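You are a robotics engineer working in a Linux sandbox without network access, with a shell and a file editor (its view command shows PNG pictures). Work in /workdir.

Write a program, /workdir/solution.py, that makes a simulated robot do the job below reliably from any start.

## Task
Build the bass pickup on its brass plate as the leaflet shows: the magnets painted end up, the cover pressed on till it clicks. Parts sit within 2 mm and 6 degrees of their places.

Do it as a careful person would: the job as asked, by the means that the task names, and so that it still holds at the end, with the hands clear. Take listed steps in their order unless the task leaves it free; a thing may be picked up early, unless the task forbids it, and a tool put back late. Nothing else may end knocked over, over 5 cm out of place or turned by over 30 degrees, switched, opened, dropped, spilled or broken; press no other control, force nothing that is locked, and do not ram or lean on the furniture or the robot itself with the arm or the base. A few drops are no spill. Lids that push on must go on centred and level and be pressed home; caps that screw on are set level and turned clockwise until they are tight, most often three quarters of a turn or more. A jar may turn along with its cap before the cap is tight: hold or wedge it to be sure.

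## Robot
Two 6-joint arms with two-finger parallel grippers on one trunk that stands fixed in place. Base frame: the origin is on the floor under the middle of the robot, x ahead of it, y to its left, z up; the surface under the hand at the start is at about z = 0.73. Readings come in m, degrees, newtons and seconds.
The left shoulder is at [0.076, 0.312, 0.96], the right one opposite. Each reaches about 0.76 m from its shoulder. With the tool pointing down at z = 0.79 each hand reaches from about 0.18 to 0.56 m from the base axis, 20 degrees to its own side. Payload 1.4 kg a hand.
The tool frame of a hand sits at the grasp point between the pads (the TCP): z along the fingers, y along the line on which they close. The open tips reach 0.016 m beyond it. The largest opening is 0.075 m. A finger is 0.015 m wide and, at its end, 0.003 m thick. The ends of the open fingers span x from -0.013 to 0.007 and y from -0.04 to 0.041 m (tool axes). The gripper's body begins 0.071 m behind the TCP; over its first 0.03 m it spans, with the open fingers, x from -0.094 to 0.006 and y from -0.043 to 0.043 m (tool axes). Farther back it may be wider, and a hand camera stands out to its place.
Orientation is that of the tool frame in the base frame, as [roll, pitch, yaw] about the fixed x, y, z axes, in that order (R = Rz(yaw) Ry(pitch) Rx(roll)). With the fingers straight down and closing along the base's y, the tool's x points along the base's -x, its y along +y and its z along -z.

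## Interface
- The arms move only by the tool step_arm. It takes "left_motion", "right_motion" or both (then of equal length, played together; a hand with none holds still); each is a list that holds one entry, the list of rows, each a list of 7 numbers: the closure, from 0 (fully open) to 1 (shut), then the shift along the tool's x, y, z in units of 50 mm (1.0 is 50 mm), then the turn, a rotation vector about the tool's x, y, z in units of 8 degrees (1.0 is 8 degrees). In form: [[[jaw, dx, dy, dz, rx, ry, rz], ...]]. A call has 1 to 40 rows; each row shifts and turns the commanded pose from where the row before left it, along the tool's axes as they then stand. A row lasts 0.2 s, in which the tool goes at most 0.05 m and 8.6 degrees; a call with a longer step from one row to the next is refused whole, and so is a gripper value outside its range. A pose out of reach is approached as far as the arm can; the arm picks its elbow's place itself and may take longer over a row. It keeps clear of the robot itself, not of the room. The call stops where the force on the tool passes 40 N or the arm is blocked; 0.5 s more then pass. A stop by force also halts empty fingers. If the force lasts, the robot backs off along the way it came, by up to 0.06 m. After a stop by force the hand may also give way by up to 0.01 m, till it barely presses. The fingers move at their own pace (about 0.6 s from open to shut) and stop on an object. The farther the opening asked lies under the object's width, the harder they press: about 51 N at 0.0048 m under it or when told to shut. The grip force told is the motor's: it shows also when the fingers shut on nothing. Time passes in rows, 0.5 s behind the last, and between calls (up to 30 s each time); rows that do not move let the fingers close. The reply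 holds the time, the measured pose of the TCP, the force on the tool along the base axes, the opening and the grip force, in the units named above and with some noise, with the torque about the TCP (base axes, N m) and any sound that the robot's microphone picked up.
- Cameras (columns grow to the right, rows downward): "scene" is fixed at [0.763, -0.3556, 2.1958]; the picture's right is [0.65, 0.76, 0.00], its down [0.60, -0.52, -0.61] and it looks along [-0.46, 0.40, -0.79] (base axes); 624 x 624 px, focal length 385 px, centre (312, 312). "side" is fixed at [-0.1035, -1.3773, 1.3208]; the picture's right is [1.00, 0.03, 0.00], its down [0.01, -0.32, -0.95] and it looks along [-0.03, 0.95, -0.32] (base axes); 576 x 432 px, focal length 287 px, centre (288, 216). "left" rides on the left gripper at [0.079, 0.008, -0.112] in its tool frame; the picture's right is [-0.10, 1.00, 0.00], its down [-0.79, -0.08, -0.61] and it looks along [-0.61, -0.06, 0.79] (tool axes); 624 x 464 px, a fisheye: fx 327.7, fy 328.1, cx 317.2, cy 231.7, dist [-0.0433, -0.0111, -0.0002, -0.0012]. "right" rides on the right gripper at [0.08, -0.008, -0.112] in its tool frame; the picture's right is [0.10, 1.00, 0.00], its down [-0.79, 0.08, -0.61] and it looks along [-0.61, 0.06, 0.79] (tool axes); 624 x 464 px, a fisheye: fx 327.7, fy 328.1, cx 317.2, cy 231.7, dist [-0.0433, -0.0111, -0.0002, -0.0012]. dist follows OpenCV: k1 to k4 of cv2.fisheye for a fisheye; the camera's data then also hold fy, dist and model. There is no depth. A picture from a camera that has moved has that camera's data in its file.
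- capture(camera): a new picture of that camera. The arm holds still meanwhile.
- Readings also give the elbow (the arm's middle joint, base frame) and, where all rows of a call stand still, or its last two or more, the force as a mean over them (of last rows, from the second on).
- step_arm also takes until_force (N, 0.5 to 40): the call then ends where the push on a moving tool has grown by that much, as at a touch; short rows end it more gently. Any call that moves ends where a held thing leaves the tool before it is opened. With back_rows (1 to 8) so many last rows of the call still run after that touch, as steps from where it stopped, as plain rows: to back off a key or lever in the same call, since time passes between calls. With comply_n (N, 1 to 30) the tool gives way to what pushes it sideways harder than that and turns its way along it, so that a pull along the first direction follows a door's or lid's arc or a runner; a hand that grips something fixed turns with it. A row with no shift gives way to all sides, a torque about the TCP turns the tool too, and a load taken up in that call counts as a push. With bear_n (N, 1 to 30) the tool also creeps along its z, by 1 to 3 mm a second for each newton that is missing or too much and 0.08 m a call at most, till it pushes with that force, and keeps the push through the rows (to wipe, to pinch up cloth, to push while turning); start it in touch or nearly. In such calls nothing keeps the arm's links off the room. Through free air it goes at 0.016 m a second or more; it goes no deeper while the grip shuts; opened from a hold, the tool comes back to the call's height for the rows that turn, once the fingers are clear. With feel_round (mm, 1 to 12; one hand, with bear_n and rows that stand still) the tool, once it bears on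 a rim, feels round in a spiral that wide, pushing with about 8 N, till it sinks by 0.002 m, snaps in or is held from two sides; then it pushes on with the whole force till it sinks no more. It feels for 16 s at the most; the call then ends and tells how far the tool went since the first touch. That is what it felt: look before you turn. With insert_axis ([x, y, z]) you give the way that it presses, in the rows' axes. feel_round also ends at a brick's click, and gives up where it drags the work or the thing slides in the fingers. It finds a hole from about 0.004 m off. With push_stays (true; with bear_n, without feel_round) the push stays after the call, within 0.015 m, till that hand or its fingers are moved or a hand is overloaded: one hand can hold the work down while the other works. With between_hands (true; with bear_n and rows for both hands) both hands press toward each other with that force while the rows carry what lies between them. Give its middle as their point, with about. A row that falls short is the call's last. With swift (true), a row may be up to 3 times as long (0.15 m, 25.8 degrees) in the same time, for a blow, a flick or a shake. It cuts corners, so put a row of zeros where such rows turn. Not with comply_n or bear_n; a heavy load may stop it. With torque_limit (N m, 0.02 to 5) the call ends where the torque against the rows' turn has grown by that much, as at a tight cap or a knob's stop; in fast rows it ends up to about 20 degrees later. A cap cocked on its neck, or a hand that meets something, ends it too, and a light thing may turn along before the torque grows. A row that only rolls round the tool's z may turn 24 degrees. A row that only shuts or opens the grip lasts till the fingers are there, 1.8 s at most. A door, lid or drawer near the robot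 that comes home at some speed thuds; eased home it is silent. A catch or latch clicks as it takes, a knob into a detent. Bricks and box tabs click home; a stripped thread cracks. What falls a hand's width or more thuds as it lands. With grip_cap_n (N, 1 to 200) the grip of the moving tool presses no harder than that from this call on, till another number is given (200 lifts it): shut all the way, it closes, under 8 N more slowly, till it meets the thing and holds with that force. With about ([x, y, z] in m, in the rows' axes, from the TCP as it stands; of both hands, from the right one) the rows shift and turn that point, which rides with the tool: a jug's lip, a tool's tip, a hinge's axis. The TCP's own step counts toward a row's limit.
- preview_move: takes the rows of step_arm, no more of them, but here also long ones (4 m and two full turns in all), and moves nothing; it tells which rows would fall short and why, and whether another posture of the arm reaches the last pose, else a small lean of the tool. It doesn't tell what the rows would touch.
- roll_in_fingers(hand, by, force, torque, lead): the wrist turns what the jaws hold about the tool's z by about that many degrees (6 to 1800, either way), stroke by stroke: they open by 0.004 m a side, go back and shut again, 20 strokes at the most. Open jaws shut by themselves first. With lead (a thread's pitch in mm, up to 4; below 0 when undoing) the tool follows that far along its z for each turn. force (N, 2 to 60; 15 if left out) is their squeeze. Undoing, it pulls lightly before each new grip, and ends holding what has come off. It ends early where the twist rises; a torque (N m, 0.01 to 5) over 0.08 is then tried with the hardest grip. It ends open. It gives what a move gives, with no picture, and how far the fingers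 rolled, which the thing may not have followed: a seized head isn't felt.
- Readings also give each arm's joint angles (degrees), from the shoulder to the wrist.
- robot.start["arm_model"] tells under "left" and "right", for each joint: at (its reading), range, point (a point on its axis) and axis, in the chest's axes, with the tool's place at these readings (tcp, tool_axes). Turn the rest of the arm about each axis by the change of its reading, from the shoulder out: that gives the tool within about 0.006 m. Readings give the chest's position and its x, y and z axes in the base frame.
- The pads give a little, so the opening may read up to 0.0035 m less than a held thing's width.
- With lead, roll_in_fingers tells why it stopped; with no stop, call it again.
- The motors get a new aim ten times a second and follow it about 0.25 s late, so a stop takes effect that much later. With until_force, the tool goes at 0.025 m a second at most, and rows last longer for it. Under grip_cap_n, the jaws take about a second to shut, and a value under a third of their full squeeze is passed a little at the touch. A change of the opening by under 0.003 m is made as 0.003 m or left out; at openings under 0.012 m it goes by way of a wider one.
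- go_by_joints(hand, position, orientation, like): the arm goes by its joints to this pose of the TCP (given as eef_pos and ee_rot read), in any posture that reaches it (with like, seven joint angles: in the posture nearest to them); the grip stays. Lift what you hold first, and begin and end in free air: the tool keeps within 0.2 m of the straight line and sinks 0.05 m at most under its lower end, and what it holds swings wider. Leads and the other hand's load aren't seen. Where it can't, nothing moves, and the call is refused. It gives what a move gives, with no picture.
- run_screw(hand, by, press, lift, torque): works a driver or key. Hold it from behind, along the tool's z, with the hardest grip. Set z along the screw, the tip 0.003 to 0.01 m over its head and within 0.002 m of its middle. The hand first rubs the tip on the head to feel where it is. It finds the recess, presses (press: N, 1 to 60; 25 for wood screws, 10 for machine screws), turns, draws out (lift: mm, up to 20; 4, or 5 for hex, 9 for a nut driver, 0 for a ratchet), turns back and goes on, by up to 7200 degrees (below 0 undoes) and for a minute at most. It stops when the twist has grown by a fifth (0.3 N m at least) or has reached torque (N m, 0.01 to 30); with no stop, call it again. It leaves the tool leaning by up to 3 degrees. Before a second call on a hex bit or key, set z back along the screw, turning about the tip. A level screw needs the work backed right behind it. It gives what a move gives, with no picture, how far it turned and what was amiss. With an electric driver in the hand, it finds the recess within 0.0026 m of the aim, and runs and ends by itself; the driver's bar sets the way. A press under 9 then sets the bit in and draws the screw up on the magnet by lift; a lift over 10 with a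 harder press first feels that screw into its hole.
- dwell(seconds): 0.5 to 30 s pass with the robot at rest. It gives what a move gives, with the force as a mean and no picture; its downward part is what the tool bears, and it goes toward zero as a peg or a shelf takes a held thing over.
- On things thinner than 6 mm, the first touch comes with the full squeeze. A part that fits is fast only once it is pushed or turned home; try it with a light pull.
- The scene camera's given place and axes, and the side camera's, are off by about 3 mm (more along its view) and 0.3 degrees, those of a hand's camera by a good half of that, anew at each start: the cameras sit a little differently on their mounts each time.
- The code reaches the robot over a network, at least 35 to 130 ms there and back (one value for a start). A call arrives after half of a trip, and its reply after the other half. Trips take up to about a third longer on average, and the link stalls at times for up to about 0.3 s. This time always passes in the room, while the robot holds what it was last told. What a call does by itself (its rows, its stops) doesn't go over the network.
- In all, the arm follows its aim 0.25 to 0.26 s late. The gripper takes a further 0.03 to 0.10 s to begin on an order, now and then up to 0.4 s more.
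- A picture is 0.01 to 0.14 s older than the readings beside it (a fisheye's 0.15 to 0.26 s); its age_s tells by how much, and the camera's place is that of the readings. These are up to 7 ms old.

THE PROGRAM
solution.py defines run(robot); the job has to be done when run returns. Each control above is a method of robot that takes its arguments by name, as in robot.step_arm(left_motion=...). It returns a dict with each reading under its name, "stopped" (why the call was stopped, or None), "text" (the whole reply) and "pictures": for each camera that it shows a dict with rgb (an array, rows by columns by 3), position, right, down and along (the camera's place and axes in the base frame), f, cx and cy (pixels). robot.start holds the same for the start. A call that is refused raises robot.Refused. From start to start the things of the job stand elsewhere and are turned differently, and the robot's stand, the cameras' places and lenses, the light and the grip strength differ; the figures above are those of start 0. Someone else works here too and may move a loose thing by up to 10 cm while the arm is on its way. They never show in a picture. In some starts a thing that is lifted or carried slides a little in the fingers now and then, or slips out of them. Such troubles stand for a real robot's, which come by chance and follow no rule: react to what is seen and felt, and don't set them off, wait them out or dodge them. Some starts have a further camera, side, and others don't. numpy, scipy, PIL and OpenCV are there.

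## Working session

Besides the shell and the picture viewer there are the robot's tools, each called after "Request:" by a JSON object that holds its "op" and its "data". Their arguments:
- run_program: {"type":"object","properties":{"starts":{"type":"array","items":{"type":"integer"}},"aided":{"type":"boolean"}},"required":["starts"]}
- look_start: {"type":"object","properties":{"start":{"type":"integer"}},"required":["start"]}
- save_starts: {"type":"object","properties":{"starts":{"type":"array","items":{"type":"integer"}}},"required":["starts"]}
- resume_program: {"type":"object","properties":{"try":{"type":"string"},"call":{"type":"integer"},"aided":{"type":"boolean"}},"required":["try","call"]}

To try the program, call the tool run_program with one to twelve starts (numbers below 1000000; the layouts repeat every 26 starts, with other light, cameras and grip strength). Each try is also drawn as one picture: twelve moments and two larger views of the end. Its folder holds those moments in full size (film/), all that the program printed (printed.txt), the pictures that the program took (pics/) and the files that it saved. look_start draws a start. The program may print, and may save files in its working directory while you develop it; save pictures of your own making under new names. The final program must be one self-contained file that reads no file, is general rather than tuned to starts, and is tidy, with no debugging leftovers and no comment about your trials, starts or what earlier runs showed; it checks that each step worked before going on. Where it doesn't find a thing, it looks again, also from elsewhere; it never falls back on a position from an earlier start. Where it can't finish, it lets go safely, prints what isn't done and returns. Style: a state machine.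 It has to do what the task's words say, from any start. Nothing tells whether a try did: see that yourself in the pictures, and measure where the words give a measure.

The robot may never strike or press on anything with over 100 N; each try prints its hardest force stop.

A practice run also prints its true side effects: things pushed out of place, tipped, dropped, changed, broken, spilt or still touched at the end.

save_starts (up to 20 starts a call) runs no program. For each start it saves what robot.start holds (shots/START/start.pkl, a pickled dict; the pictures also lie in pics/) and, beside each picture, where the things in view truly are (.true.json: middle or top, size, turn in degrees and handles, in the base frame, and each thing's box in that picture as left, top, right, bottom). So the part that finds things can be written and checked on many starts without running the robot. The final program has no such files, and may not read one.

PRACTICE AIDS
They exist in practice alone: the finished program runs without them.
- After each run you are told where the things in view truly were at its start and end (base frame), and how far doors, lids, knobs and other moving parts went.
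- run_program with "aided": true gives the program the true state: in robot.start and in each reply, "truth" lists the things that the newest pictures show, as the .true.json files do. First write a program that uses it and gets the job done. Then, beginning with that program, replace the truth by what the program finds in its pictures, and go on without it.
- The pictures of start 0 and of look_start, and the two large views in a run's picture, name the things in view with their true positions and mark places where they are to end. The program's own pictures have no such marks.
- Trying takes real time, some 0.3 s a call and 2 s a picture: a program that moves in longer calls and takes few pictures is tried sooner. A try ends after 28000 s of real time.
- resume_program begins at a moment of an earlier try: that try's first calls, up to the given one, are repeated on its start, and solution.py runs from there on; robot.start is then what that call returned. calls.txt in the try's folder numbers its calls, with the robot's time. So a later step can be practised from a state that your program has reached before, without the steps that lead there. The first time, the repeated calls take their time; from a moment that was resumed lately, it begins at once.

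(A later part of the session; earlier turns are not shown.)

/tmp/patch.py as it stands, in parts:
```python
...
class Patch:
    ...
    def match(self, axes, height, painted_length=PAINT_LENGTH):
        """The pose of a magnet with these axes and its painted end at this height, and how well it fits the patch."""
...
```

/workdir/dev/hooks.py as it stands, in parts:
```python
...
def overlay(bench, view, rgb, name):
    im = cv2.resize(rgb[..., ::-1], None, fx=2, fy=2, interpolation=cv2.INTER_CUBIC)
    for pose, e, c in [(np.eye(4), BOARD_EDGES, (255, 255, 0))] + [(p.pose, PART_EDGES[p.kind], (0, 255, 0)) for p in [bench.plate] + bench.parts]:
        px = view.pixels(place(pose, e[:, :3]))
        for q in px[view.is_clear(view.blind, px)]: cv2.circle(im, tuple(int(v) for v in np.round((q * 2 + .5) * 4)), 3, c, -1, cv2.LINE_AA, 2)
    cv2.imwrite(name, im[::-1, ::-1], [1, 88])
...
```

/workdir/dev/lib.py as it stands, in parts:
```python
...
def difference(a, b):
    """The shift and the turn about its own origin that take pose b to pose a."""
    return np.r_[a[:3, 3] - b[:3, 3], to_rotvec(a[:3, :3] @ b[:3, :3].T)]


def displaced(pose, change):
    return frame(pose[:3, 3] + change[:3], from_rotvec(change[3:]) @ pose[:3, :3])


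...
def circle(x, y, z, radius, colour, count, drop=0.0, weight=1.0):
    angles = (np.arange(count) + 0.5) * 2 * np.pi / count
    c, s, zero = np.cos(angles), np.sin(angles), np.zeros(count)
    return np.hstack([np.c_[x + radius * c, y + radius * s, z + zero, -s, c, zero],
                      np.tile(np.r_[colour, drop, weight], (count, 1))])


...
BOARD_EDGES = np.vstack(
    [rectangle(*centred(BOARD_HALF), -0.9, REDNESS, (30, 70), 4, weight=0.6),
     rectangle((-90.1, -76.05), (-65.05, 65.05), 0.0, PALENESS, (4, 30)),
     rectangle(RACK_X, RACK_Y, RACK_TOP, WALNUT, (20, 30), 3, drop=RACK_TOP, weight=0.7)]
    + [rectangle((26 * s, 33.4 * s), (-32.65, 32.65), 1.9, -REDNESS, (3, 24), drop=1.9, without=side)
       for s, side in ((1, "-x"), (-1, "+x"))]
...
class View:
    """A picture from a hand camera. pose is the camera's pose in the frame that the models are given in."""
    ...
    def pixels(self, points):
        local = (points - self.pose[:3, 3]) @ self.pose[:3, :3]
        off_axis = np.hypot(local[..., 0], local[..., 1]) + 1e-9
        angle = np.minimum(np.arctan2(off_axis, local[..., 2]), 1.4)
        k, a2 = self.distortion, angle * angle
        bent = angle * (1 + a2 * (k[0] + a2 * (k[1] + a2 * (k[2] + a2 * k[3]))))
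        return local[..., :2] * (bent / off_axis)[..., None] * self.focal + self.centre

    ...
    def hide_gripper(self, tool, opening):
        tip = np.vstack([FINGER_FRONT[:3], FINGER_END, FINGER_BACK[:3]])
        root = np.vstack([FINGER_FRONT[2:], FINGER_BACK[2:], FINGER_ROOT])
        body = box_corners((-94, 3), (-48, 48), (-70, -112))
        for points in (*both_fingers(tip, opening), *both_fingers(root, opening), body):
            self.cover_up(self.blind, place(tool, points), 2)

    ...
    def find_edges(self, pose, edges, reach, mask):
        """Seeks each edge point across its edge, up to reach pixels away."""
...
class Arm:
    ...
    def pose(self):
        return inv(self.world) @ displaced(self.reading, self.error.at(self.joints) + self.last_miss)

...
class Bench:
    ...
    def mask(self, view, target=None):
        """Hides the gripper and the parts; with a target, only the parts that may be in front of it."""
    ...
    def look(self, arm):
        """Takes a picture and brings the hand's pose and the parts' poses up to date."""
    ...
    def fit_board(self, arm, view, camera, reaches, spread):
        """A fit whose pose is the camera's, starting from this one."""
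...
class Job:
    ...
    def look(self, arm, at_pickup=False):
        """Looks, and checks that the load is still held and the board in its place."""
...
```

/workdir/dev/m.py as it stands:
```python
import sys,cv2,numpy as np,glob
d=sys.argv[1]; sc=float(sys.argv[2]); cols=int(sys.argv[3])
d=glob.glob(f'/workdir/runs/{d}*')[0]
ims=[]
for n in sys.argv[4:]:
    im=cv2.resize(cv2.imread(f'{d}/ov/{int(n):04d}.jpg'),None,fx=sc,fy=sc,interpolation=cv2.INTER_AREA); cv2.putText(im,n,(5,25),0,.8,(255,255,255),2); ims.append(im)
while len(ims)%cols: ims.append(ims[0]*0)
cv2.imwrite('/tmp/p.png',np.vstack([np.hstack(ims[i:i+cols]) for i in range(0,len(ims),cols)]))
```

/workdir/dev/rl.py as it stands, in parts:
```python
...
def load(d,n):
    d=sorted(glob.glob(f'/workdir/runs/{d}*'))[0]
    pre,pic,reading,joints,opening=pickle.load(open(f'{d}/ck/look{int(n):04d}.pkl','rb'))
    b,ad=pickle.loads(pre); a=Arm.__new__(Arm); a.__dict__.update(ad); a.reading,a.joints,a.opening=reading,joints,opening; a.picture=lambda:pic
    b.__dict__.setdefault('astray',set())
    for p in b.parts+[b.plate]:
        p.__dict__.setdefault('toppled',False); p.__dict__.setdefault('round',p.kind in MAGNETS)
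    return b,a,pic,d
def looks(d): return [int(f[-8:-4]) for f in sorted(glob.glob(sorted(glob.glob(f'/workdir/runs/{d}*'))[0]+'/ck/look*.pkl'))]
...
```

View /tmp/p.png

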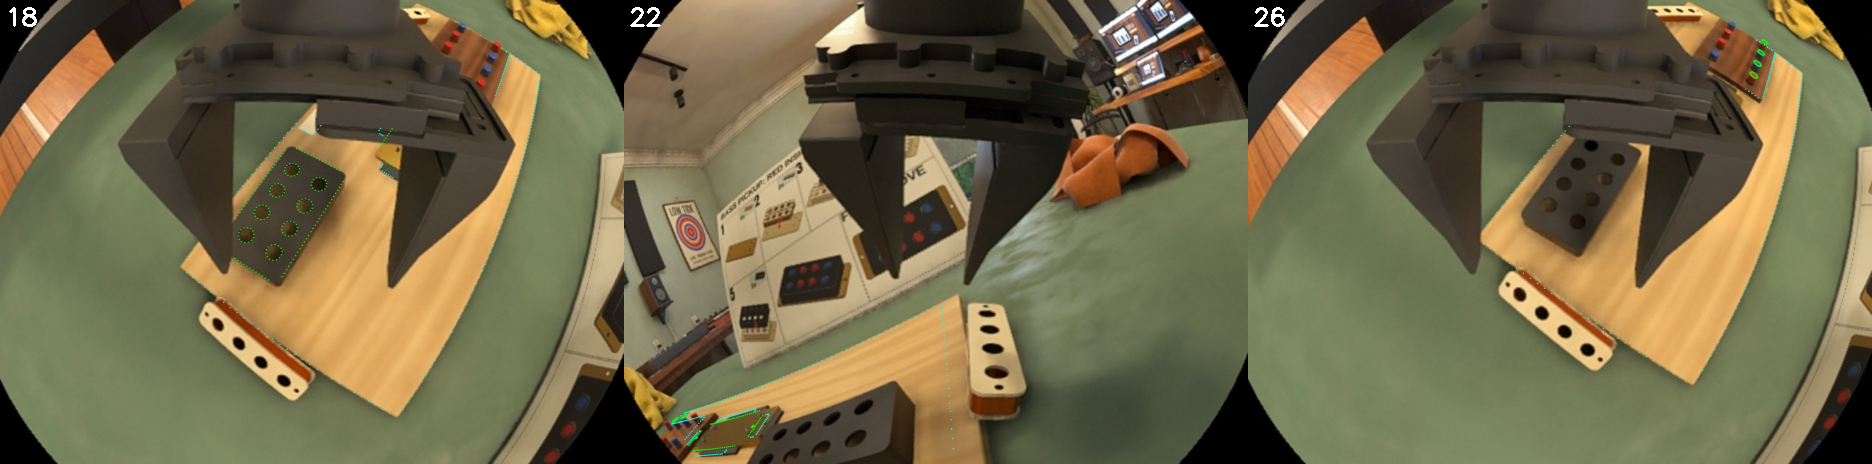

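```bash
cd /workdir && cat > dev/t18.py <<'E'
import sys; sys.path.insert(0,'/workdir/dev')
from rl import *
run=sys.argv[1]
for n in sys.argv[2:]:
    b,a,pic,d=load(run,n)
    v=View(pic,a.pose@a.mount); v.hide_gripper(a.pose,a.opening); guess=v.pose; tool=a.pose
    rng=np.random.default_rng(0); res=[]
    for i in range(500):
        ch=rng.normal(size=6)*(10,10,6,1.5,1.5,1.5)
        f=b.fit_board(a,v,displaced(tool,ch)@a.mount,(12,8,5,3),(8,8,8,2,2,2))
        f=b.fit_board(a,v,f.pose,(3,2),(2,2,2,1,1,1)); res.append(((f.met+8)/(f.shown+16),f))
    res.sort(key=lambda r:-r[0]); shown=[]
    for m,f in res:
        dd=difference(f.pose@inv(a.mount),tool)
        if all(norm(dd[:3]-s[:3])>3 for s in shown):
            shown.append(dd); print(n,f.met,f.shown,dd,'hits',sum(norm(g.pose[:3,3]-f.pose[:3,3])<2 for _,g in res))
            if len(shown)==3: break
    v.pose=res[0][1].pose; overlay(b,v,pic['rgb'],f'{d}/ov/{int(n):04d}.jpg')
E
python3 dev/t18.py 026_start20 22; grep -E "^ look|STATE|DEPTH|MISS" runs/026_start23/log.txt | sed -n 1,60p | cut -c1-200
```

```text
22 162 182 [ 6.5   5.92 -0.86  1.82  1.4   0.68] hits 54
22 163 190 [3.74 5.17 0.32 1.62 1.48 0.1 ] hits 25
22 150 190 [ 2.11 -0.1   1.92  1.67  1.93  0.27] hits 2
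STATE 0 t0 get_ready 
STATE 6 t6 find_kit 
STATE 13 t18 choose 
STATE 13 t18 approach right coil(-42.1 -223.3 8.9 y-92.6 t2.6) pitch 42 open 35 spin 0 way None 
 look 18 r ok corr [-0.7  -1.48  2.01  0.3   0.22  0.11] op 35.0 board:228/253,..83..,229/252 cover:195/204 coil:146/152  
 look 21 r ok corr [ 0.32  0.28 -0.36  0.06  0.14  0.28] op 35.0 board:169/184,170/188 coil:142/152  
  MISS [-1.86  0.8   0.35  0.13  0.16  0.22] lead [ 0.31 -0.78 -1.85]
STATE 21 t37 surround 
 look 24 r ok corr [-0.11  0.37  0.42 -0.06  0.01  0.09] op 35.0 board:132/153,136/157 coil:137/149  
  MISS [ 0.16  1.36  2.54  0.09 -0.24  0.03] lead [ 0.06 -1.74 -3.91]
STATE 24 t41 grasp 
 look 27 r ok corr [-0.11 -0.17  0.    0.08 -0.03  0.08] op 20.7 board:129/147,130/147 coil:102/122,..14..,11/112  
  DEPTH 4.6 of 8.5
 look 32 r ok corr [ 0.35 -0.67 -0.04  0.01 -0.01 -0.12] op 20.7 board:125/138,119/135 coil:106/122  
  DEPTH 4.7 of 8.5
 look 37 r ok corr [-1.61  0.52  0.21 -0.06 -0.03 -0.3 ] op 20.7 board:110/127,113/131 coil:101/122,..14..,24/107  
  DEPTH 4.6 of 8.5
 look 42 r ok corr [-0.84 -0.05  0.24 -0.05 -0.01 -0.26] op 20.7 board:104/124,104/123 coil:104/120  
  DEPTH 5.0 of 8.5
 look 47 r ok corr [-0.56 -0.92  0.01  0.08 -0.04  0.12] op 20.7 board:99/121,97/115  
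  DEPTH 5.0 of 8.5
 look 52 r ok corr [-0.38 -0.21  0.14 -0.09 -0.01 -0.17] op 20.7 board:88/108,88/106  
  DEPTH 5.0 of 8.5
 look 57 r LOST corr [-0.1   0.41  0.1   0.   -0.    0.1 ] op 20.7 board:84/101,79/100  
  DEPTH 5.0 of 8.5
 look 62 r LOST corr [0. 0. 0. 0. 0. 0.] op 21.0 board:71/86,60/73  
  DEPTH 4.9 of 8.5
 look 67 r ok corr [ 1.31 -3.13 -0.05  0.03 -0.13 -0.21] op 20.7 board:54/66,49/59  
  DEPTH 5.3 of 8.5
STATE 69 t81 recover !! 1 the grip on the coil part is amiss
STATE 71 t84 choose 
STATE 71 t84 approach right coil(90.9 -226.1 8.4 y-79.8 t26.2) pitch 48 open 35 spin 0 way None STAGE [-68. 130.]
 look 75 r ok corr [-1.73  4.26 -1.81  0.07  0.64  0.22] op 34.7 board:132/139,132/137 cover:82/92 coil:43/152,..14..,29/152  ['GONE coil(90.9 -226.1 8.4 y-79.8 t26.2)']
STATE 75 t118 choose 
STATE 75 t118 approach right coil(83.8 -226.2 5.7 y-81.5 t0.7) pitch 48 open 30 spin 0 way None STAGE [-68. 130.]
 look 79 r ok corr [ 0.19 -3.16 -1.6   0.12  0.11 -0.23] op 30.2 board:103/114,..4..,101/104 cover:85/93 coil:19/48,141/152  
 look 82 r ok corr [ 0.17  2.77 -0.3  -0.13 -0.2  -0.04] op 30.2 board:92/92,93/95 coil:11/82,..15..,135/152  
  MISS [ 0.36  2.5   2.01 -0.03 -0.39 -0.06] lead [ 1.34 -0.74 -1.82]
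STATE 82 t155 surround 
 look 85 r ok corr [ 0.02 -0.08 -0.    0.04 -0.1   0.07] op 30.2 board:38/38,38/38 coil:88/106,..14..,13/89  
  MISS [ 0.74 -0.25  0.66 -0.16 -0.17 -0.13] lead [ 0.64 -0.64 -2.48]
STATE 85 t160 grasp 
 look 88 r ok corr [-0.06  0.31  0.19 -0.01 -0.03  0.02] op 20.7 board:40/41,41/41 coil:87/105,..14..,11/80  
  DEPTH 7.1 of 8.5
STATE 89 t164 carry 
 look 92 r ok corr [-0.78 -0.82 -0.1   0.02  0.39  0.17] op 20.7 board:113/117,118/121 coil:91/116,36/116 cover:99/102 load coil(81.0 -227.0 49.5 y-81.0 t1.4) [-12.96   0.17  27.89] 
 look 95 r ok corr [-3.18 -4.4  -3.12 -0.6   0.13 -0.3 ] op 20.7 board:39/184,..318..,141/192 coil:92/117,34/116 plate:38/40 load coil(-70.3 126.5 39.6 y-0.8 t1.2) [-12.93   0.15  27.9 ] 
STATE 95 t172 set_down 
 look 98 r LOST corr [-0.  -0.1  0.   0.   0.   0. ] op 20.7 board:131/194,133/196 coil:94/116,37/116 load coil(-69.5 130.0 27.0 y0.1 t0.2) [-12.98   0.18  27.99] 
  MISS [-1.45 -0.14  5.04 -0.13  0.12  0.1 ] lead [ 1.13 -1.28 -1.89]
STATE 99 t182 release 
 look 103 r LOST corr [-0.3   0.21 -0.1  -0.   -0.    0.  ] op 34.7 board:140/200,141/203  
STATE 103 t185 choose 
STATE 103 t185 approach left coil(-68.0 130.0 14.0 y-0.0 t0.0) pitch -24 open 35 spin 0 way None 
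 look 109 l ok corr [-1.84 -5.27 -1.36  0.11 -0.71  0.17] op 35.0 board:173/249,..83..,223/252 coil:8/152,..14..,29/152  ['GONE coil(-68.0 130.0 14.0 y-0.0 t0.0)']
STATE 109 t200 choose 
STATE 109 t200 approach left coil(-65.2 56.8 13.9 y1.4 t0.7) pitch -24 open 35 spin -180 way None 
 look 113 l ok corr [-0.45 -3.46 -1.   -0.38  0.31  0.1 ] op 35.0 board:181/242,..83..,212/248 plate:49/49 coil:146/152  
 look 116 l ok corr [-0.87 -1.22  0.5   0.04  0.06 -0.23] op 35.0 board:185/220,189/222 plate:56/56 coil:132/152  
  MISS [-1.9  -3.28  1.04  0.02 -0.   -0.55] lead [ 0.58  1.46 -2.07]
```

```bash
cd /workdir && python3 dev/m.py 026_start23 0.5 3 24 37 62 95 98 109
```

```text
(no output)
```

View /tmp/p.png

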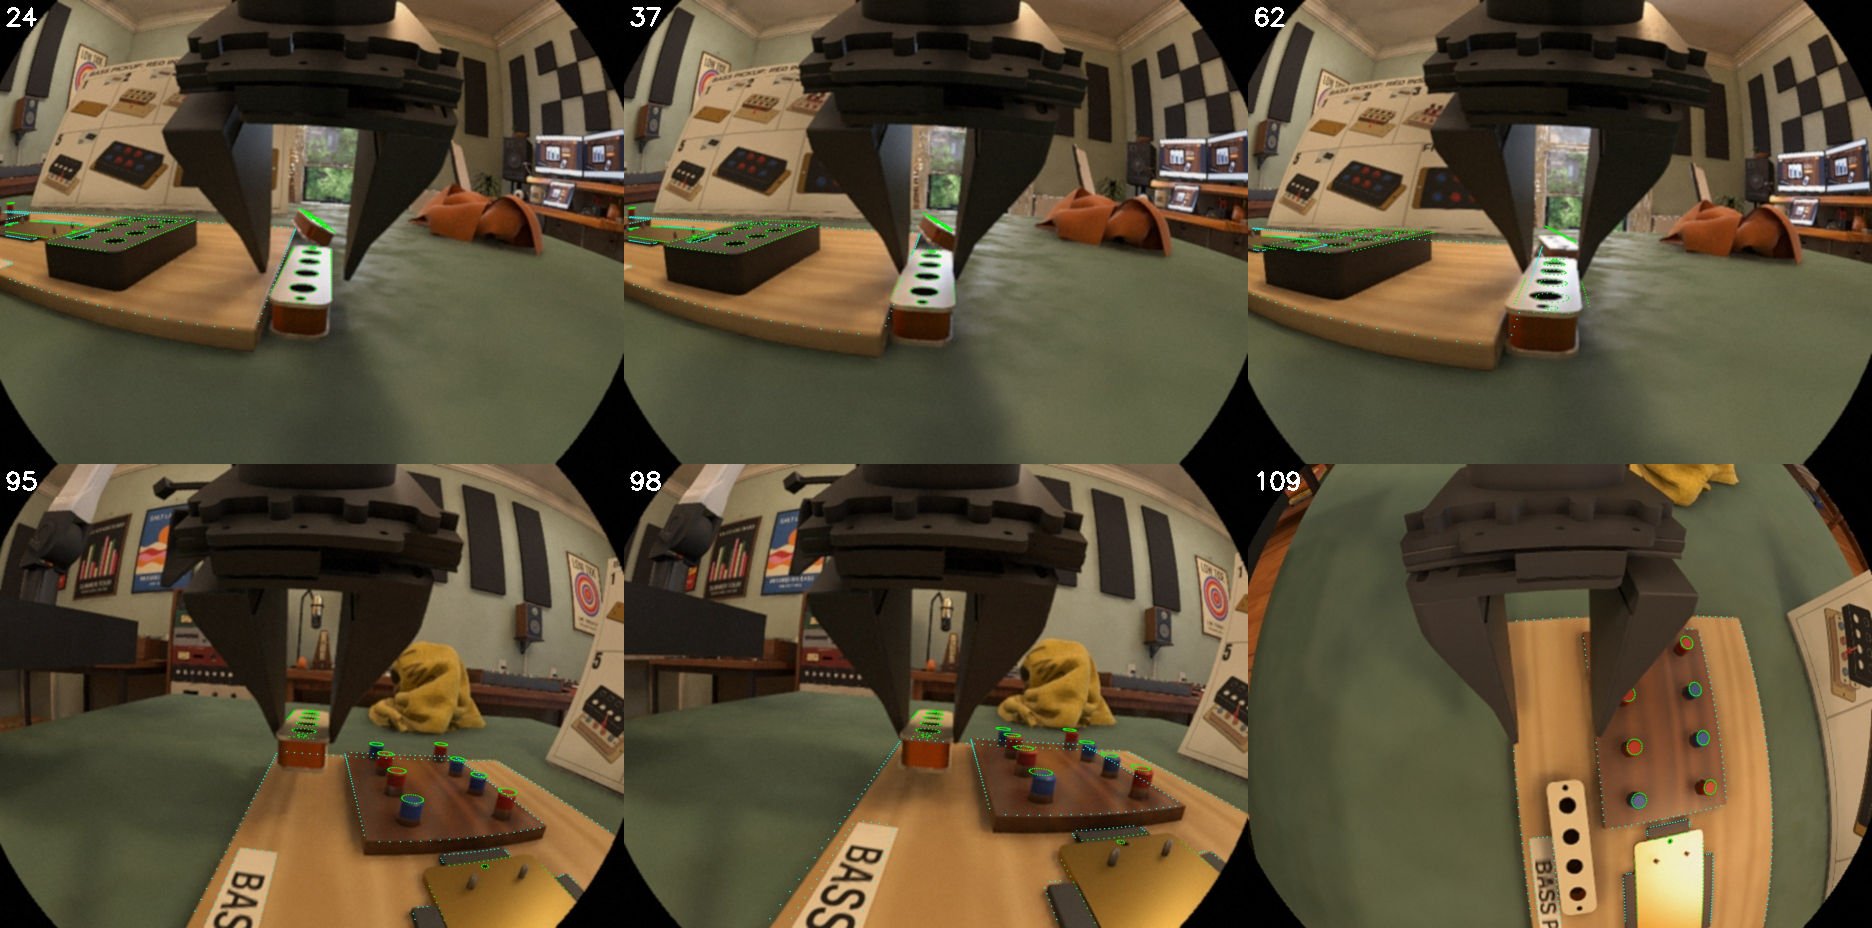

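```bash
cd /workdir && awk '/^STATE 90 /,/^STATE 168 .*recover/' runs/026_start20/log.txt | cut -c1-170; echo ======; awk '/^STATE 196 .*approach/,/^STATE 342/' runs/026_start33/log.txt | grep -vE "parts plate" | cut -c1-190
```

```text
STATE 90 t160 choose 
  parts plate(0.2 -0.3 2.6 y-0.2 t0.0) coil(11.1 -1.2 16.6 y-0.2 t0.0)* cover(-52.1 -135.7 16.1 y3.0 t0.4) coil(52.1 -51.6 14.1 y-11.9 t0.2) leaflet 209.9 magnets 8
STATE 90 t160 approach right coil(52.1 -51.6 14.1 y-11.9 t0.2) pitch -24 open 35 spin 0 way None 
 look 95 r ok corr [0.1  1.   0.41 0.01 0.12 0.02] op 34.8 board:263/263,263/263 plate:96/103 coil:151/152,152/152  
 look 98 r ok corr [-0.15  0.04  0.    0.   -0.05  0.02] op 34.8 board:254/256,254/256 plate:95/103 coil:152/152,144/152  
  MISS [ 2.38  0.66  6.86 -0.21 -0.61 -0.13] lead [-0.81 -1.63 -3.36]
STATE 98 t174 surround 
 look 101 r ok corr [ 0.01  0.16 -0.43  0.01  0.03 -0.  ] op 34.8 board:241/243,241/242 plate:96/101 coil:152/152,131/152  
  MISS [ 0.58 -0.58 -0.32 -0.08 -0.11 -0.13] lead [-1.16 -1.15 -3.08]
STATE 101 t178 grasp 
 look 104 r ok corr [-0.03 -0.6  -0.15  0.03 -0.   -0.01] op 20.8 board:234/236,236/237 plate:97/100 coil:152/152,111/125 cover:70/70  
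  DEPTH 6.0 of 3.5
 look 109 r ok corr [ 0.03  0.28 -0.21  0.01  0.02  0.05] op 20.8 board:239/239,238/239 plate:97/101 coil:152/152,112/126 cover:68/68  
  DEPTH 5.9 of 3.5
 look 114 r ok corr [-0.16  0.34 -0.42 -0.06  0.07 -0.04] op 20.8 board:236/237,237/237 plate:97/101 coil:152/152,113/126 cover:66/68  
  DEPTH 5.6 of 3.5
 look 119 r ok corr [ 0.13 -0.07  0.34 -0.08 -0.03  0.02] op 0.0 board:255/257,254/256 plate:96/101 coil:152/152,75/76 cover:78/78  
  DEPTH 0.2 of 3.5
 look 124 r ok corr [-0.23  0.16 -0.22  0.04  0.02 -0.  ] op 20.8 board:248/249,249/250 plate:98/101 coil:152/152,115/126 cover:69/70  
  DEPTH 2.7 of 3.5
 look 129 r ok corr [-0.17  0.45  0.23  0.01 -0.05 -0.02] op 20.8 board:246/247,246/247 plate:98/101 coil:152/152,116/126 cover:69/70  
  DEPTH 2.6 of 3.5
 look 134 r ok corr [ 0.33 -0.49 -0.04  0.01 -0.    0.01] op 20.8 board:250/251,250/251 plate:98/101 coil:152/152,115/127 cover:70/70  
  DEPTH 2.6 of 3.5
 look 139 r ok corr [-0.14 -0.   -0.    0.06 -0.01 -0.04] op 20.8 board:236/239,238/241 plate:98/101 coil:152/152,115/127 cover:68/70  
  DEPTH 4.3 of 3.5
 look 144 r ok corr [ 0.32 -0.65 -0.05 -0.12  0.02 -0.04] op 21.1 board:236/237,239/239 plate:99/101 coil:152/152,110/126 cover:68/69  
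  DEPTH 6.4 of 3.5
STATE 146 t222 recover !! 1 the grip on the coil part is amiss
STATE 147 t223 choose 
  parts plate(0.2 -0.4 2.6 y-0.2 t0.0) coil(11.1 -0.8 16.6 y-0.2 t0.0)* cover(-51.4 -134.7 16.9 y3.5 t1.4) coil(51.3 -51.2 15.0 y-11.7 t0.9) leaflet 209.9 magnets 8
STATE 147 t223 approach right coil(51.3 -51.2 15.0 y-11.7 t0.9) pitch -24 open 35 spin 0 way None 
 look 151 r ok corr [ 0.22 -1.47  0.09  0.01 -0.03 -0.11] op 35.1 board:263/263,262/263 plate:99/105 coil:152/152,152/152  
 look 154 r ok corr [-0.61  2.12 -0.04  0.01  0.01  0.18] op 35.1 board:256/256,256/256 plate:95/102 coil:152/152,145/152  
  MISS [ 1.21  3.35  6.93  0.07 -0.43 -0.04] lead [-1.95 -1.09 -4.87]
STATE 154 t231 surround 
 look 157 r ok corr [ 0.48 -0.5   0.12 -0.03 -0.09 -0.07] op 35.1 board:237/237,237/237 plate:94/101 coil:152/152,..15..,89/152  
  MISS [-1.02  0.14 -1.4   0.13  0.09 -0.  ] lead [-0.85 -1.39 -3.44]
STATE 157 t234 grasp 
 look 160 r ok corr [ 0.21 -1.57 -0.42  0.04  0.06 -0.07] op 20.8 board:245/245,245/245 plate:99/101 coil:152/152,115/125 cover:67/68  
  DEPTH 3.7 of 3.5
STATE 161 t239 carry 
 look 164 r ok corr [-0.3   0.39 -0.31 -0.04  0.04  0.09] op 20.8 board:268/268,268/268 coil:86/125,86/125,151/152 plate:98/103 load coil(45.7 -51.9 48.3 y-11.4 t1.9) [-1
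DROPPED coil at row 5 of 6 hand [-11.19  -4.85  60.27]
 look 168 r ok corr [ 1.12 -2.41 -0.38 -0.07 -0.11 -0.19] op 30.8 board:229/240,228/240 coil:8/152,11/152,75/80 plate:37/57 load coil(-10.2 -3.0 44.9 y-0.6 t0.6) [-1.95 -
STATE 168 t246 recover !! 2 the coil part slipped out
======
STATE 196 t396 approach left coil(-52.1 0.5 15.2 y-20.1 t2.2) pitch -8 open 35 spin 0 way None 
 look 200 l ok corr [ 0.81  1.35 -0.46 -0.07  0.05  0.18] op 35.0 board:233/238,233/237 plate:66/67 coil:105/106,151/152  
 look 203 l ok corr [-0.29 -1.77 -0.08  0.05 -0.11 -0.19] op 35.0 board:189/193,189/193 plate:52/52 coil:91/91,152/152  
  MISS [ 0.1  -2.94  4.31  0.02 -0.23 -0.3 ] lead [-1.59  0.38 -3.21]
STATE 203 t406 surround 
 look 206 l ok corr [ 0.24  0.1  -0.42  0.04  0.02 -0.  ] op 35.0 board:175/179,175/179 plate:48/48 coil:91/91,135/152  
  MISS [ 0.41  0.24 -0.65  0.12 -0.03  0.01] lead [-1.67  0.48 -2.74]
STATE 206 t410 grasp 
 look 209 l ok corr [-0.12  0.27  0.32 -0.04  0.02  0.1 ] op 20.8 board:187/187,187/188 plate:40/40 coil:105/105,120/126  
  DEPTH 4.6 of 3.5
 look 214 l ok corr [ 0.06 -0.35 -0.03 -0.01 -0.04 -0.04] op 20.8 board:185/189,185/189 plate:40/40 coil:106/106,119/126  
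  DEPTH 5.6 of 3.5
 look 219 l ok corr [-0.05 -0.02 -0.18  0.02  0.06 -0.06] op 20.8 board:186/187,186/187 plate:40/40 coil:107/107,119/126  
  DEPTH 4.1 of 3.5
STATE 220 t425 carry 
 look 223 l ok corr [-0.27 -0.32 -0.46 -0.13 -0.06 -0.  ] op 20.8 board:214/215,214/215 coil:116/126,119/119 plate:42/42 load coil(-54.6 1.7 49.6 y-20.3 t1.8) [-0.19 -0.04 13.77] 
 look 226 l ok corr [ 0.35  0.04  1.    0.09 -0.06 -0.09] op 20.8 board:217/217,217/217 coil:121/126,80/82 plate:40/43 load coil(-11.2 1.5 49.0 y-0.1 t0.4) [-0.14 -0.04 13.71] 
STATE 226 t431 set_on_pins 
 look 229 l ok corr [ 0.03  0.26 -0.41 -0.02  0.02  0.08] op 20.8 board:218/218,218/219 coil:122/126,92/94 load coil(-14.9 0.1 25.6 y0.5 t0.1) [-0.13 -0.04 13.61] 
  MISS [0.76 0.51 0.54 0.03 0.14 0.2 ] lead [-0.39 -1.89 -0.24]
 look 232 l ok corr [-0.22 -0.33  0.26  0.01 -0.   -0.07] op 20.8 board:227/227,227/227 coil:121/126,74/74 plate:34/38 load coil(-11.1 -2.5 22.7 y-0.1 t0.5) [-0.2  -0.05 13.76] 
  MISS [ 0.58 -2.14  3.35 -0.31 -0.39 -0.34] lead [-1.03 -0.12 -3.31]
  OFF coil [2.26 6.34] [ 0.6  -1.99  6.09] t0.5
 look 235 l ok corr [-0.02  0.15 -0.15 -0.07  0.05  0.03] op 20.8 board:227/227,227/227 coil:125/126,75/75 plate:34/38 load coil(-10.7 -2.2 22.8 y-0.0 t0.7) [-0.23 -0.06 13.83] 
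  OFF coil [2.16 6.75] [ 0.92 -1.79  6.17] t0.7
 look 238 l ok corr [ 1.17  1.84  0.52  0.03 -0.07  0.22] op 20.8 board:226/226,227/227 coil:125/126,76/76 plate:34/39 load coil(-10.7 -1.1 21.4 y0.1 t0.3) [-0.33 -0.07 13.98] 
  OFF coil [1.04 4.98] [ 0.71 -0.62  4.78] t0.3
 look 241 l ok corr [-0.11  0.1  -0.22 -0.02 -0.07  0.06] op 20.8 board:228/228,228/228 coil:125/126,76/76 plate:35/39 load coil(-10.4 -0.9 21.4 y0.2 t0.8) [-0.29 -0.07 13.91] 
  OFF coil [0.79 5.42] [ 0.65 -0.45  4.84] t0.8
 look 244 l ok corr [-0.25 -0.64 -0.56  0.05  0.09 -0.17] op 20.8 board:220/220,219/219 coil:126/126,90/90 load coil(-15.4 -3.8 26.0 y-0.0 t0.6) [-0.27 -0.06 13.88] 
  MISS [-0.43 -3.3   1.   -0.54  0.09 -0.21] lead [-0.23  0.59 -1.78]
 look 247 l ok corr [-0.28 -0.23  0.38 -0.06  0.01  0.  ] op 20.8 board:226/226,226/226 coil:125/126,86/86 plate:28/38 load coil(-12.0 -1.9 22.6 y-0.0 t0.5) [-0.23 -0.05 13.81] 
  MISS [-0.95 -1.43  3.04 -0.52  0.08 -0.22] lead [ 0.4   0.44 -3.47]
  OFF coil [1.87 6.4 ] [-0.95 -1.46  6.02] t0.5
 look 250 l ok corr [ 0.93  2.28 -0.15 -0.02  0.11  0.11] op 20.8 board:227/227,227/227 coil:123/126,75/75 plate:35/40 load coil(-10.4 -0.5 21.6 y0.1 t0.3) [-0.27 -0.06 13.88] 
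  OFF coil [0.63 5.21] [ 0.59 -0.15  4.96] t0.3
 look 253 l ok corr [ 0.25  0.84 -0.28 -0.03  0.08  0.17] op 20.8 board:228/228,228/228 coil:124/126,75/75 plate:34/38 load coil(-10.4 -0.9 21.5 y0.2 t0.6) [-0.3  -0.05 13.91] 
  OFF coil [0.86 5.39] [ 0.64 -0.54  4.91] t0.6
 look 256 l ok corr [-0.25 -0.79 -0.04  0.06 -0.11 -0.12] op 20.8 board:228/228,228/228 coil:124/126,76/76 plate:35/39 load coil(-10.3 -1.0 21.5 y0.1 t0.6) [-0.27 -0.05 13.86] 
  OFF coil [0.89 5.3 ] [ 0.63 -0.61  4.88] t0.6
 look 259 l ok corr [ 0.39 -0.53 -0.05 -0.   -0.17 -0.09] op 20.8 board:221/221,221/221 coil:123/126,89/90 load coil(-14.6 -1.8 24.4 y0.0 t0.5) [-0.21 -0.06 13.74] 
  MISS [ 0.32 -1.37 -0.75 -0.38 -0.07 -0.07] lead [-0.72 -0.09 -0.52]
 look 262 l ok corr [-0.12  0.22  0.5   0.03 -0.1  -0.01] op 20.8 board:226/226,226/226 coil:124/126,85/85 plate:35/39 load coil(-11.7 -0.6 21.6 y-0.0 t0.1) [-0.23 -0.06 13.79] 
  MISS [-0.69 -0.13  2.14  0.01  0.1  -0.16] lead [ 0.02 -0.34 -2.45]
  OFF coil [0.47 5.  ] [-0.09 -0.15  4.98] t0.1
 look 265 l ok corr [ 0.    0.45 -0.08  0.01  0.02  0.07] op 20.8 board:228/228,228/228 coil:123/126,76/77 plate:33/39 load coil(-10.8 -0.6 21.4 y0.3 t0.2) [-0.31 -0.06 13.95] 
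  OFF coil [0.96 4.92] [ 0.79 -0.16  4.79] t0.2
 look 268 l ok corr [ 0.12  0.67 -0.53 -0.01  0.07  0.02] op 20.8 board:228/228,228/228 coil:125/126,76/76 plate:34/39 load coil(-10.3 -0.4 21.5 y0.3 t0.6) [-0.3  -0.07 13.91] 
  OFF coil [0.77 5.32] [ 0.61 -0.18  4.85] t0.6
 look 271 l ok corr [ 1.01  1.09  0.41 -0.13 -0.06  0.18] op 20.8 board:226/226,226/226 coil:122/126,76/76 plate:36/39 load coil(-10.2 -0.4 21.6 y0.0 t0.6) [-0.26 -0.08 13.85] 
  OFF coil [0.79 5.4 ] [ 0.75 -0.14  4.97] t0.6
 look 274 l ok corr [-0.87 -1.64 -0.14 -0.    0.04 -0.27] op 20.8 board:219/219,218/218 coil:125/126,95/95 load coil(-17.3 -1.6 22.8 y-0.2 t0.2) [-0.23 -0.06 13.78] 
  MISS [-2.35 -1.27 -2.26  0.15  0.29 -0.27] lead [ 0.83 -0.74  1.33]
 look 277 l ok corr [ 0.02  0.13  0.07 -0.01 -0.09  0.01] op 20.8 board:226/226,226/226 coil:124/126,87/87 plate:25/38 load coil(-12.1 -0.7 22.6 y-0.3 t0.3) [-0.2  -0.06 13.76] 
  MISS [-1.13 -0.35  3.12 -0.17  0.03 -0.44] lead [ 1.03  0.33 -3.36]
  OFF coil [1.52 6.3 ] [-1.13 -0.37  6.05] t0.3
 look 280 l ok corr [ 0.34  0.39  0.07 -0.    0.    0.06] op 20.8 board:227/227,227/227 coil:124/126,76/76 plate:35/40 load coil(-10.2 -0.0 21.5 y0.0 t0.4) [-0.25 -0.06 13.85] 
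  OFF coil [0.76 5.18] [0.7  0.27 4.89] t0.4
 look 283 l ok corr [-0.3  -0.42 -0.21  0.14  0.02 -0.1 ] op 20.8 board:227/227,228/228 coil:122/126,76/76 plate:35/39 load coil(-10.3 -0.1 21.4 y-0.1 t0.4) [-0.27 -0.07 13.87] 
  OFF coil [0.68 5.04] [0.56 0.18 4.81] t0.4
 look 286 l ok corr [ 0.44  0.44  0.22 -0.02 -0.02  0.09] op 20.8 board:228/228,228/228 coil:123/126,75/75 plate:33/38 load coil(-10.2 -0.9 21.4 y-0.1 t0.5) [-0.29 -0.07 13.91] 
  OFF coil [1.02 5.23] [ 0.69 -0.63  4.83] t0.5
STATE 286 t526 recover !! 4.0 a coil doesn't go onto its pins
STATE 288 t529 choose 
STATE 288 t529 place_anew 
 look 290 l ok corr [ 0.01  0.28 -0.47  0.11 -0.06 -0.02] op 20.8 board:212/212,212/212 coil:119/126,93/93 load coil(-14.4 1.1 49.4 y-0.1 t1.0) [-0.26 -0.06 13.89] 
STATE 290 t530 carry 
 look 292 l ok corr [ 0.08  0.06  0.06 -0.03  0.02  0.01] op 20.8 board:212/212,212/212 coil:119/126,91/92 load coil(-14.4 1.1 49.4 y-0.1 t1.0) [-0.26 -0.07 13.91] 
 look 295 l ok corr [-0.04  0.91 -0.3  -0.11 -0.08  0.22] op 20.8 board:196/204,212/220 coil:108/126,152/152 plate:72/73 load coil(-63.0 3.4 39.5 y0.2 t0.8) [-0.24 -0.07 13.86] 
STATE 295 t535 set_down 
 look 298 l ok corr [-0.84 -2.04  0.36  0.04 -0.06 -0.31] op 20.8 board:197/207,187/196 coil:110/126,152/152 plate:53/53 load coil(-61.8 -3.6 27.8 y-0.2 t1.1) [-0.18 -0.05 13.73] 
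  MISS [ 0.18 -3.53  5.63  0.19 -1.09 -0.17] lead [ 0.9  -0.22  1.48]
STATE 299 t543 release 
 look 303 l ok corr [ 0.17 -0.4   0.47  0.05 -0.09 -0.03] op 35.0 board:201/209,200/208 plate:45/46 coil:152/152,150/152  
STATE 303 t547 choose 
STATE 303 t547 approach left coil(-61.4 1.6 13.6 y-0.0 t0.3) pitch 20 open 35 spin 0 way None 
 look 308 l ok corr [ 1.26  2.74  0.64  0.14 -0.06  0.28] op 35.0 board:210/261,..83..,257/279 plate:65/70 coil:151/152,152/152  
 look 311 l ok corr [-0.65 -1.95 -0.02 -0.06  0.06 -0.3 ] op 35.0 board:207/222,225/238 plate:66/70 coil:148/152,150/152  
  MISS [ 0.35 -4.13  3.5  -0.15 -0.27 -0.51] lead [-0.67  0.22 -0.17]
STATE 311 t562 surround 
 look 314 l ok corr [ 0.01 -0.14  0.17  0.1   0.06  0.01] op 35.0 board:209/225,202/218 plate:67/69 coil:146/152,141/152  
  MISS [-0.54  0.86  1.6   0.04  0.01  0.01] lead [ 0.02 -0.81 -1.57]
STATE 314 t566 grasp 
 look 317 l ok corr [ 0.34 -0.43 -0.22  0.12 -0.11  0.08] op 20.8 board:176/219,..83..,176/219 plate:68/72 coil:142/152,108/126  
  DEPTH 5.0 of 3.5
 look 322 l ok corr [-0.37 -0.55  0.04 -0.    0.   -0.04] op 20.5 board:164/199,168/201 plate:68/72 coil:145/152,109/128  
  DEPTH 3.4 of 3.5
STATE 323 t576 carry 
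 look 326 l ok corr [ 0.18  1.46 -0.2  -0.14  0.02  0.15] op 20.5 board:218/240,223/241 coil:113/128,150/152 plate:67/71 load coil(-64.5 2.6 49.2 y-0.2 t0.9) [-1.24 -0.11 16.14] 
 look 329 l ok corr [-0.9  -1.17  0.55  0.11 -0.05 -0.19] op 20.5 board:240/249,239/248 coil:118/128,141/145 plate:33/33 load coil(-12.9 0.2 45.8 y-0.4 t0.3) [-1.23 -0.12 16.12] 
STATE 329 t582 set_on_pins 
 look 332 l ok corr [0.09 0.28 0.14 0.01 0.04 0.06] op 20.5 board:249/259,249/259 coil:120/128,123/129 load coil(-14.8 0.0 27.6 y-0.0 t0.5) [-1.17 -0.12 16.04] 
  MISS [ 0.28  0.1   2.52  0.14 -0.39  0.09] lead [ 0.67 -0.57  0.59]
 look 335 l ok corr [-0.08  0.12  0.3  -0.01 -0.02  0.  ] op 20.5 board:247/259,247/259 coil:121/128,108/114 load coil(-12.6 -0.8 22.6 y-0.1 t0.3) [-1.01 -0.09 15.72] 
  MISS [-1.56 -0.96  2.83  0.04  0.14 -0.04] lead [ 2.12  0.57 -2.05]
  OFF coil [1.7  6.14] [-1.54 -0.7   5.97] t0.3
 look 338 l ok corr [ 0.74  2.24 -0.89 -0.07  0.02  0.19] op 20.5 board:252/261,251/261 coil:120/128,90/95 load coil(-10.6 0.7 20.6 y0.0 t0.5) [-1.21 -0.12 16.07] 
  OFF coil [1.04 4.32] [0.53 0.79 3.96] t0.5
STATE 338 t594 release 
 look 342 l ok corr [-0.01  0.68 -0.78  0.12  0.03  0.08] op 26.7 board:256/267,255/266 coil:109/115,140/143  
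  OFF coil [ 0.55 -0.35] [ 0.39  0.04 -0.44] t0.1
```

```bash
cd /workdir && cat > dev/t19.py <<'E'
import sys,re; sys.path.insert(0,'/workdir/dev')
from rl import *
out=[]
for d in sorted(glob.glob('/workdir/runs/02[056]_*')):
    for l in open(d+'/log.txt'):
        m=re.match(r' look (\d+) \w (\w+) .* board:(\S+)',l)
        if m:
            met,sh=map(int,m[3].split(',')[-1].split('/'))
            out.append((os.path.basename(d),int(m[1]),m[2],met,sh,'..' in m[3]))
print(len(out),'looks; searched',sum(o[5] for o in out))
bad=[o for o in out if o[3]<0.82*o[4] or o[2]=='LOST']
print(len(bad))
import collections; print(collections.Counter(o[0] for o in bad))
pickle.dump(out,open('/tmp/looks.pkl','wb'))
res_all={}
for run,n,ok,met,sh,_ in bad:
    b,a,pic,d=load(run,n)
    v=View(pic,a.pose@a.mount); v.hide_gripper(a.pose,a.opening); tool=a.pose
    rng=np.random.default_rng(0); res=[]
    for i in range(60):
        ch=rng.normal(size=6)*(8,8,5,1.2,1.2,1.2)*(i>0)
        f=b.fit_board(a,v,displaced(tool,ch)@a.mount,(12,8,5,3),(8,8,8,2,2,2))
        f=b.fit_board(a,v,f.pose,(3,2),(2,2,2,1,1,1)); res.append(((f.met+8)/(f.shown+16),f))
    f=max(res,key=lambda r:r[0])[1]
    print(run,n,ok,f'{met}/{sh} -> {f.met}/{f.shown}',difference(f.pose@inv(a.mount),tool),'camz %.0f'%f.pose[2,3],'BETTER' if f.share>met/max(sh,1)+0.06 else '',flush=True)
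E
time python3 dev/t19.py
```

```text
2471 looks; searched 254
75
Counter({'020_start40': 8, '025_start64': 8, '020_start4': 7, '026_start33': 7, '025_start57': 5, '025_start60': 5, '025_start70': 5, '026_start23': 5, '020_start43': 4, '026_start20': 4, '026_start24': 3, '025_start56': 2, '025_start69': 2, '025_start71': 2, '026_start22': 2, '020_start27': 1, '025_start55': 1, '025_start62': 1, '025_start63': 1, '025_start65': 1, '025_start67': 1})
020_start27 31 ok 316/389 -> 327/389 [ 2.09 -2.63 -0.76  0.03  0.49  0.02] camz 183 
020_start4 240 ok 108/147 -> 111/148 [ 0.6   0.05  0.43 -0.27 -0.43  0.27] camz 199 
020_start4 243 ok 117/150 -> 116/150 [-0.25 -1.23 -0.03 -0.02 -0.06 -0.23] camz 176 
020_start4 246 ok 109/145 -> 109/145 [ 0.1   0.27  0.13  0.   -0.04 -0.01] camz 160 
020_start4 249 ok 104/137 -> 105/137 [ 0.33  0.32 -0.16 -0.03 -0.06  0.02] camz 158 
020_start4 253 ok 112/146 -> 113/146 [-0.08 -0.77 -0.12  0.04  0.16 -0.02] camz 192 
020_start4 687 ok 215/276 -> 220/276 [ 0.16 -0.38 -0.5   0.07 -0.02 -0.07] camz 64 
020_start4 692 ok 226/280 -> 229/280 [-0.13 -0.39  0.12 -0.03  0.01 -0.06] camz 67 
020_start40 50 LOST 87/105 -> 89/105 [ 0.25 -0.79 -0.3   0.1  -0.02  0.14] camz 44 
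020_start40 157 ok 218/279 -> 220/271 [ 0.75 -0.05  0.04 -0.02  0.1  -0.04] camz 54 
020_start40 407 ok 153/201 -> 153/201 [ 0.53  0.1   0.41 -0.12 -0.05  0.05] camz 204 
020_start40 410 ok 127/155 -> 128/155 [ 0.22 -0.19  0.26 -0.02 -0.05  0.1 ] camz 180 
020_start40 413 ok 112/143 -> 114/143 [-0.21 -0.19 -0.14  0.02 -0.1  -0.1 ] camz 162 
020_start40 416 ok 108/145 -> 109/145 [ 0.44  0.19  0.13 -0.    0.05 -0.07] camz 161 
020_start40 420 ok 163/201 -> 165/201 [ 0.44  0.22 -0.43 -0.05  0.06  0.01] camz 195 
020_start40 524 ok 213/260 -> 217/260 [ 0.08  1.92 -0.31 -0.06  0.28  0.3 ] camz 77 
020_start43 92 ok 158/193 -> 158/192 [ 0.21  0.47 -0.15 -0.09 -0.16  0.01] camz 40 
020_start43 111 ok 160/196 -> 162/197 [ 0.25  1.13 -0.16  0.01 -0.03  0.03] camz 40 
020_start43 129 ok 153/189 -> 155/189 [-0.05  0.65 -0.06 -0.09 -0.03 -0.06] camz 38 
020_start43 147 ok 158/193 -> 158/193 [ 0.13  0.58  0.15 -0.05 -0.14  0.05] camz 39 
025_start55 26 ok 172/212 -> 174/211 [ 0.37  0.7  -0.15 -0.04  0.   -0.05] camz 75 
025_start56 249 ok 120/154 -> 121/154 [ 1.04 -0.47  0.54 -0.31 -0.37  0.14] camz 206 
025_start56 258 ok 112/139 -> 113/139 [ 0.08 -0.38 -0.05 -0.02 -0.01 -0.08] camz 162 
025_start57 251 ok 162/199 -> 165/199 [ 0.26  0.47 -0.08 -0.15 -0.05  0.  ] camz 204 
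025_start57 254 ok 121/152 -> 124/152 [ 0.33 -0.19  0.15  0.03  0.12  0.05] camz 179 
025_start57 257 ok 110/139 -> 112/139 [-0.17  0.21 -0.21 -0.08 -0.07  0.01] camz 161 
025_start57 260 ok 111/141 -> 112/141 [ 0.21  0.12  0.16  0.09 -0.05 -0.03] camz 160 
025_start57 264 ok 150/197 -> 152/197 [ 0.03 -0.03 -0.2  -0.1   0.06 -0.01] camz 196 
025_start60 241 ok 150/197 -> 153/197 [ 1.65  1.56  0.48 -0.15  0.14  0.15] camz 208 
025_start60 244 ok 139/184 -> 140/184 [-0.51 -1.75  0.02  0.01 -0.08 -0.19] camz 178 
025_start60 247 ok 122/166 -> 122/166 [ 0.14  0.41 -0.12 -0.    0.05  0.07] camz 164 
025_start60 250 LOST 120/168 -> 123/168 [ 0.06  0.19  0.06 -0.   -0.02  0.01] camz 164 
025_start60 254 ok 162/200 -> 165/200 [-0.24 -0.03 -0.49  0.04 -0.   -0.01] camz 198 
025_start62 125 ok 125/156 -> 127/156 [ 0.04  0.38 -0.13  0.04  0.04  0.04] camz 165 
025_start63 27 ok 216/276 -> 219/278 [ 0.21 -0.28 -0.33  0.07  0.08 -0.07] camz 52 
025_start64 21 ok 209/262 -> 212/261 [-0.96  1.54  0.44 -0.05  0.08  0.24] camz 66 
025_start64 24 ok 178/229 -> 184/228 [-0.02 -0.18  0.05  0.04  0.09  0.02] camz 53 
025_start64 27 ok 177/223 -> 183/220 [ 0.29 -0.24 -0.11  0.01 -0.07 -0.14] camz 51 
025_start64 257 ok 157/200 -> 158/200 [-0.38 -0.27  0.56 -0.08 -0.01  0.04] camz 202 
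025_start64 260 ok 120/153 -> 121/153 [ 0.22  0.44  0.18  0.01 -0.01  0.01] camz 178 
025_start64 263 ok 105/142 -> 105/141 [ 0.1  -0.09  0.03 -0.05  0.02 -0.07] camz 161 
025_start64 266 ok 116/145 -> 116/145 [ 0.18 -0.1   0.06 -0.05 -0.05 -0.05] camz 160 
025_start64 270 ok 159/200 -> 161/200 [-0.07  0.27 -0.44  0.05 -0.    0.11] camz 195 
025_start65 118 ok 133/167 -> 135/167 [ 0.04 -0.56 -0.32  0.21 -0.12 -0.06] camz 162 
025_start67 342 ok 205/256 -> 206/256 [ 0.49 -1.3  -0.04 -0.02  0.08 -0.01] camz 55 
025_start69 29 ok 155/201 -> 155/201 [ 0.38 -0.36 -0.42  0.1   0.09  0.  ] camz 75 
025_start69 32 ok 192/237 -> 192/237 [-0.19  0.82  0.12  0.01 -0.13  0.08] camz 73 
025_start70 31 ok 296/378 -> 302/379 [ 2.26 -4.17 -1.9  -0.22  0.18 -0.09] camz 162 
025_start70 35 ok 239/305 -> 240/306 [ 2.7   9.52 -2.31 -0.51  0.52  0.25] camz 214 
025_start70 46 ok 225/278 -> 226/277 [-0.02 -0.07  0.24 -0.01  0.03 -0.09] camz 71 
025_start70 49 ok 222/276 -> 225/276 [ 0.37 -0.69 -0.18  0.   -0.04 -0.06] camz 67 
025_start70 147 ok 162/198 -> 165/198 [ 0.36  0.5  -0.1  -0.02 -0.11 -0.01] camz 169 
025_start71 166 ok 162/199 -> 160/198 [-0.31 -0.23  0.48 -0.06  0.03 -0.05] camz 74 
025_start71 169 ok 157/197 -> 162/197 [ 0.39 -0.12 -0.28  0.08 -0.03  0.12] camz 73 
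026_start20 22 ok 123/168 -> 162/183 [ 6.85  6.04 -1.    1.84  1.39  0.74] camz 84 BETTER
026_start20 36 ok 111/144 -> 117/144 [-1.46 -0.18  0.81 -0.01  0.13  0.02] camz 41 
026_start20 42 ok 109/143 -> 116/146 [-0.1  -0.22 -0.03  0.02 -0.01 -0.01] camz 39 
026_start20 45 ok 116/147 -> 115/143 [ 0.27 -0.02 -0.06  0.05  0.02  0.16] camz 40 
026_start22 24 ok 206/255 -> 206/255 [-0.17 -0.35  0.03  0.04  0.02 -0.07] camz 52 
026_start22 27 ok 208/260 -> 208/260 [ 0.27 -0.43  0.01  0.03 -0.01  0.07] camz 51 
026_start23 57 LOST 79/100 -> 82/98 [-0.83 -0.83  0.15 -0.03  0.   -0.41] camz 36 
026_start23 62 LOST 60/73 -> 64/73 [ 0.43 -2.88 -0.18 -0.05 -0.14 -0.3 ] camz 33 
026_start23 95 ok 141/192 -> 143/192 [-2.52 -4.72 -2.64 -0.65  0.11 -0.29] camz 68 
026_start23 98 LOST 133/196 -> 132/196 [-1.36  1.12  0.16 -0.07 -0.02  0.12] camz 53 
026_start23 103 LOST 141/203 -> 141/203 [-1.16  1.14  0.17 -0.01  0.03  0.18] camz 55 
026_start24 73 ok 187/239 -> 190/239 [-0.46 -0.34  0.26  0.11  0.19 -0.07] camz 166 
026_start24 77 ok 178/222 -> 180/222 [-1.06 -0.02  0.21 -0.29  0.01 -0.15] camz 216 
026_start24 138 ok 178/234 -> 181/234 [0.37 0.39 0.31 0.05 0.17 0.01] camz 165 
026_start33 118 ok 210/258 -> 210/257 [ 0.23  0.11 -0.57  0.09 -0.    0.06] camz 27 
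026_start33 143 ok 200/246 -> 204/246 [ 0.09  2.99  0.04  0.1  -0.1   0.02] camz 23 
026_start33 146 ok 195/243 -> 199/242 [ 1.14  2.93 -0.22  0.02  0.    0.19] camz 13 
026_start33 149 ok 190/236 -> 205/244 [ 0.31 -2.88 -0.23  0.03  0.08 -0.06] camz 11 
026_start33 159 ok 116/148 -> 121/149 [-1.42  1.64  0.67 -0.12 -0.08  0.3 ] camz 32 
026_start33 164 LOST 80/109 -> 80/109 [-0.1  -3.1  -0.35  0.2  -0.07 -0.19] camz 29 
026_start33 317 ok 176/219 -> 185/218 [ 0.42  0.59 -0.07 -0.04 -0.01  0.06] camz 104 
real	1m5.238s
user	1m5.254s
sys	0m0.099s
```

```bash
cd /workdir && cat > dev/t20.py <<'E'
import sys; sys.path.insert(0,'/workdir/dev')
from rl import *
ims=[]
for arg in sys.argv[1:]:
    run,n=arg.split(':'); b,a,pic,d=load(run,n); v=b.look(a); mask=b.mask(v)
    local,found,normals,w,shown=v.find_edges(np.eye(4),BOARD_EDGES,2,mask); px=v.pixels(local); miss=((px-found)*normals).sum(1)
    im=cv2.resize(pic['rgb'][...,::-1],None,fx=1.5,fy=1.5,interpolation=cv2.INTER_CUBIC)
    for q,ww,m in zip(px[shown],w[shown],miss[shown]): cv2.circle(im,tuple(int(x) for x in q*1.5+.25),1,(0,255,0) if ww>0 and abs(m)<0.9 else (0,0,255) if ww>0 else (255,0,255),-1)
    ims.append(im[::-1,::-1])
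cv2.imwrite('/tmp/p.png',np.hstack(ims))
E
python3 dev/t20.py 025_start60:247 026_start23:95
```

```text
(no output)
```

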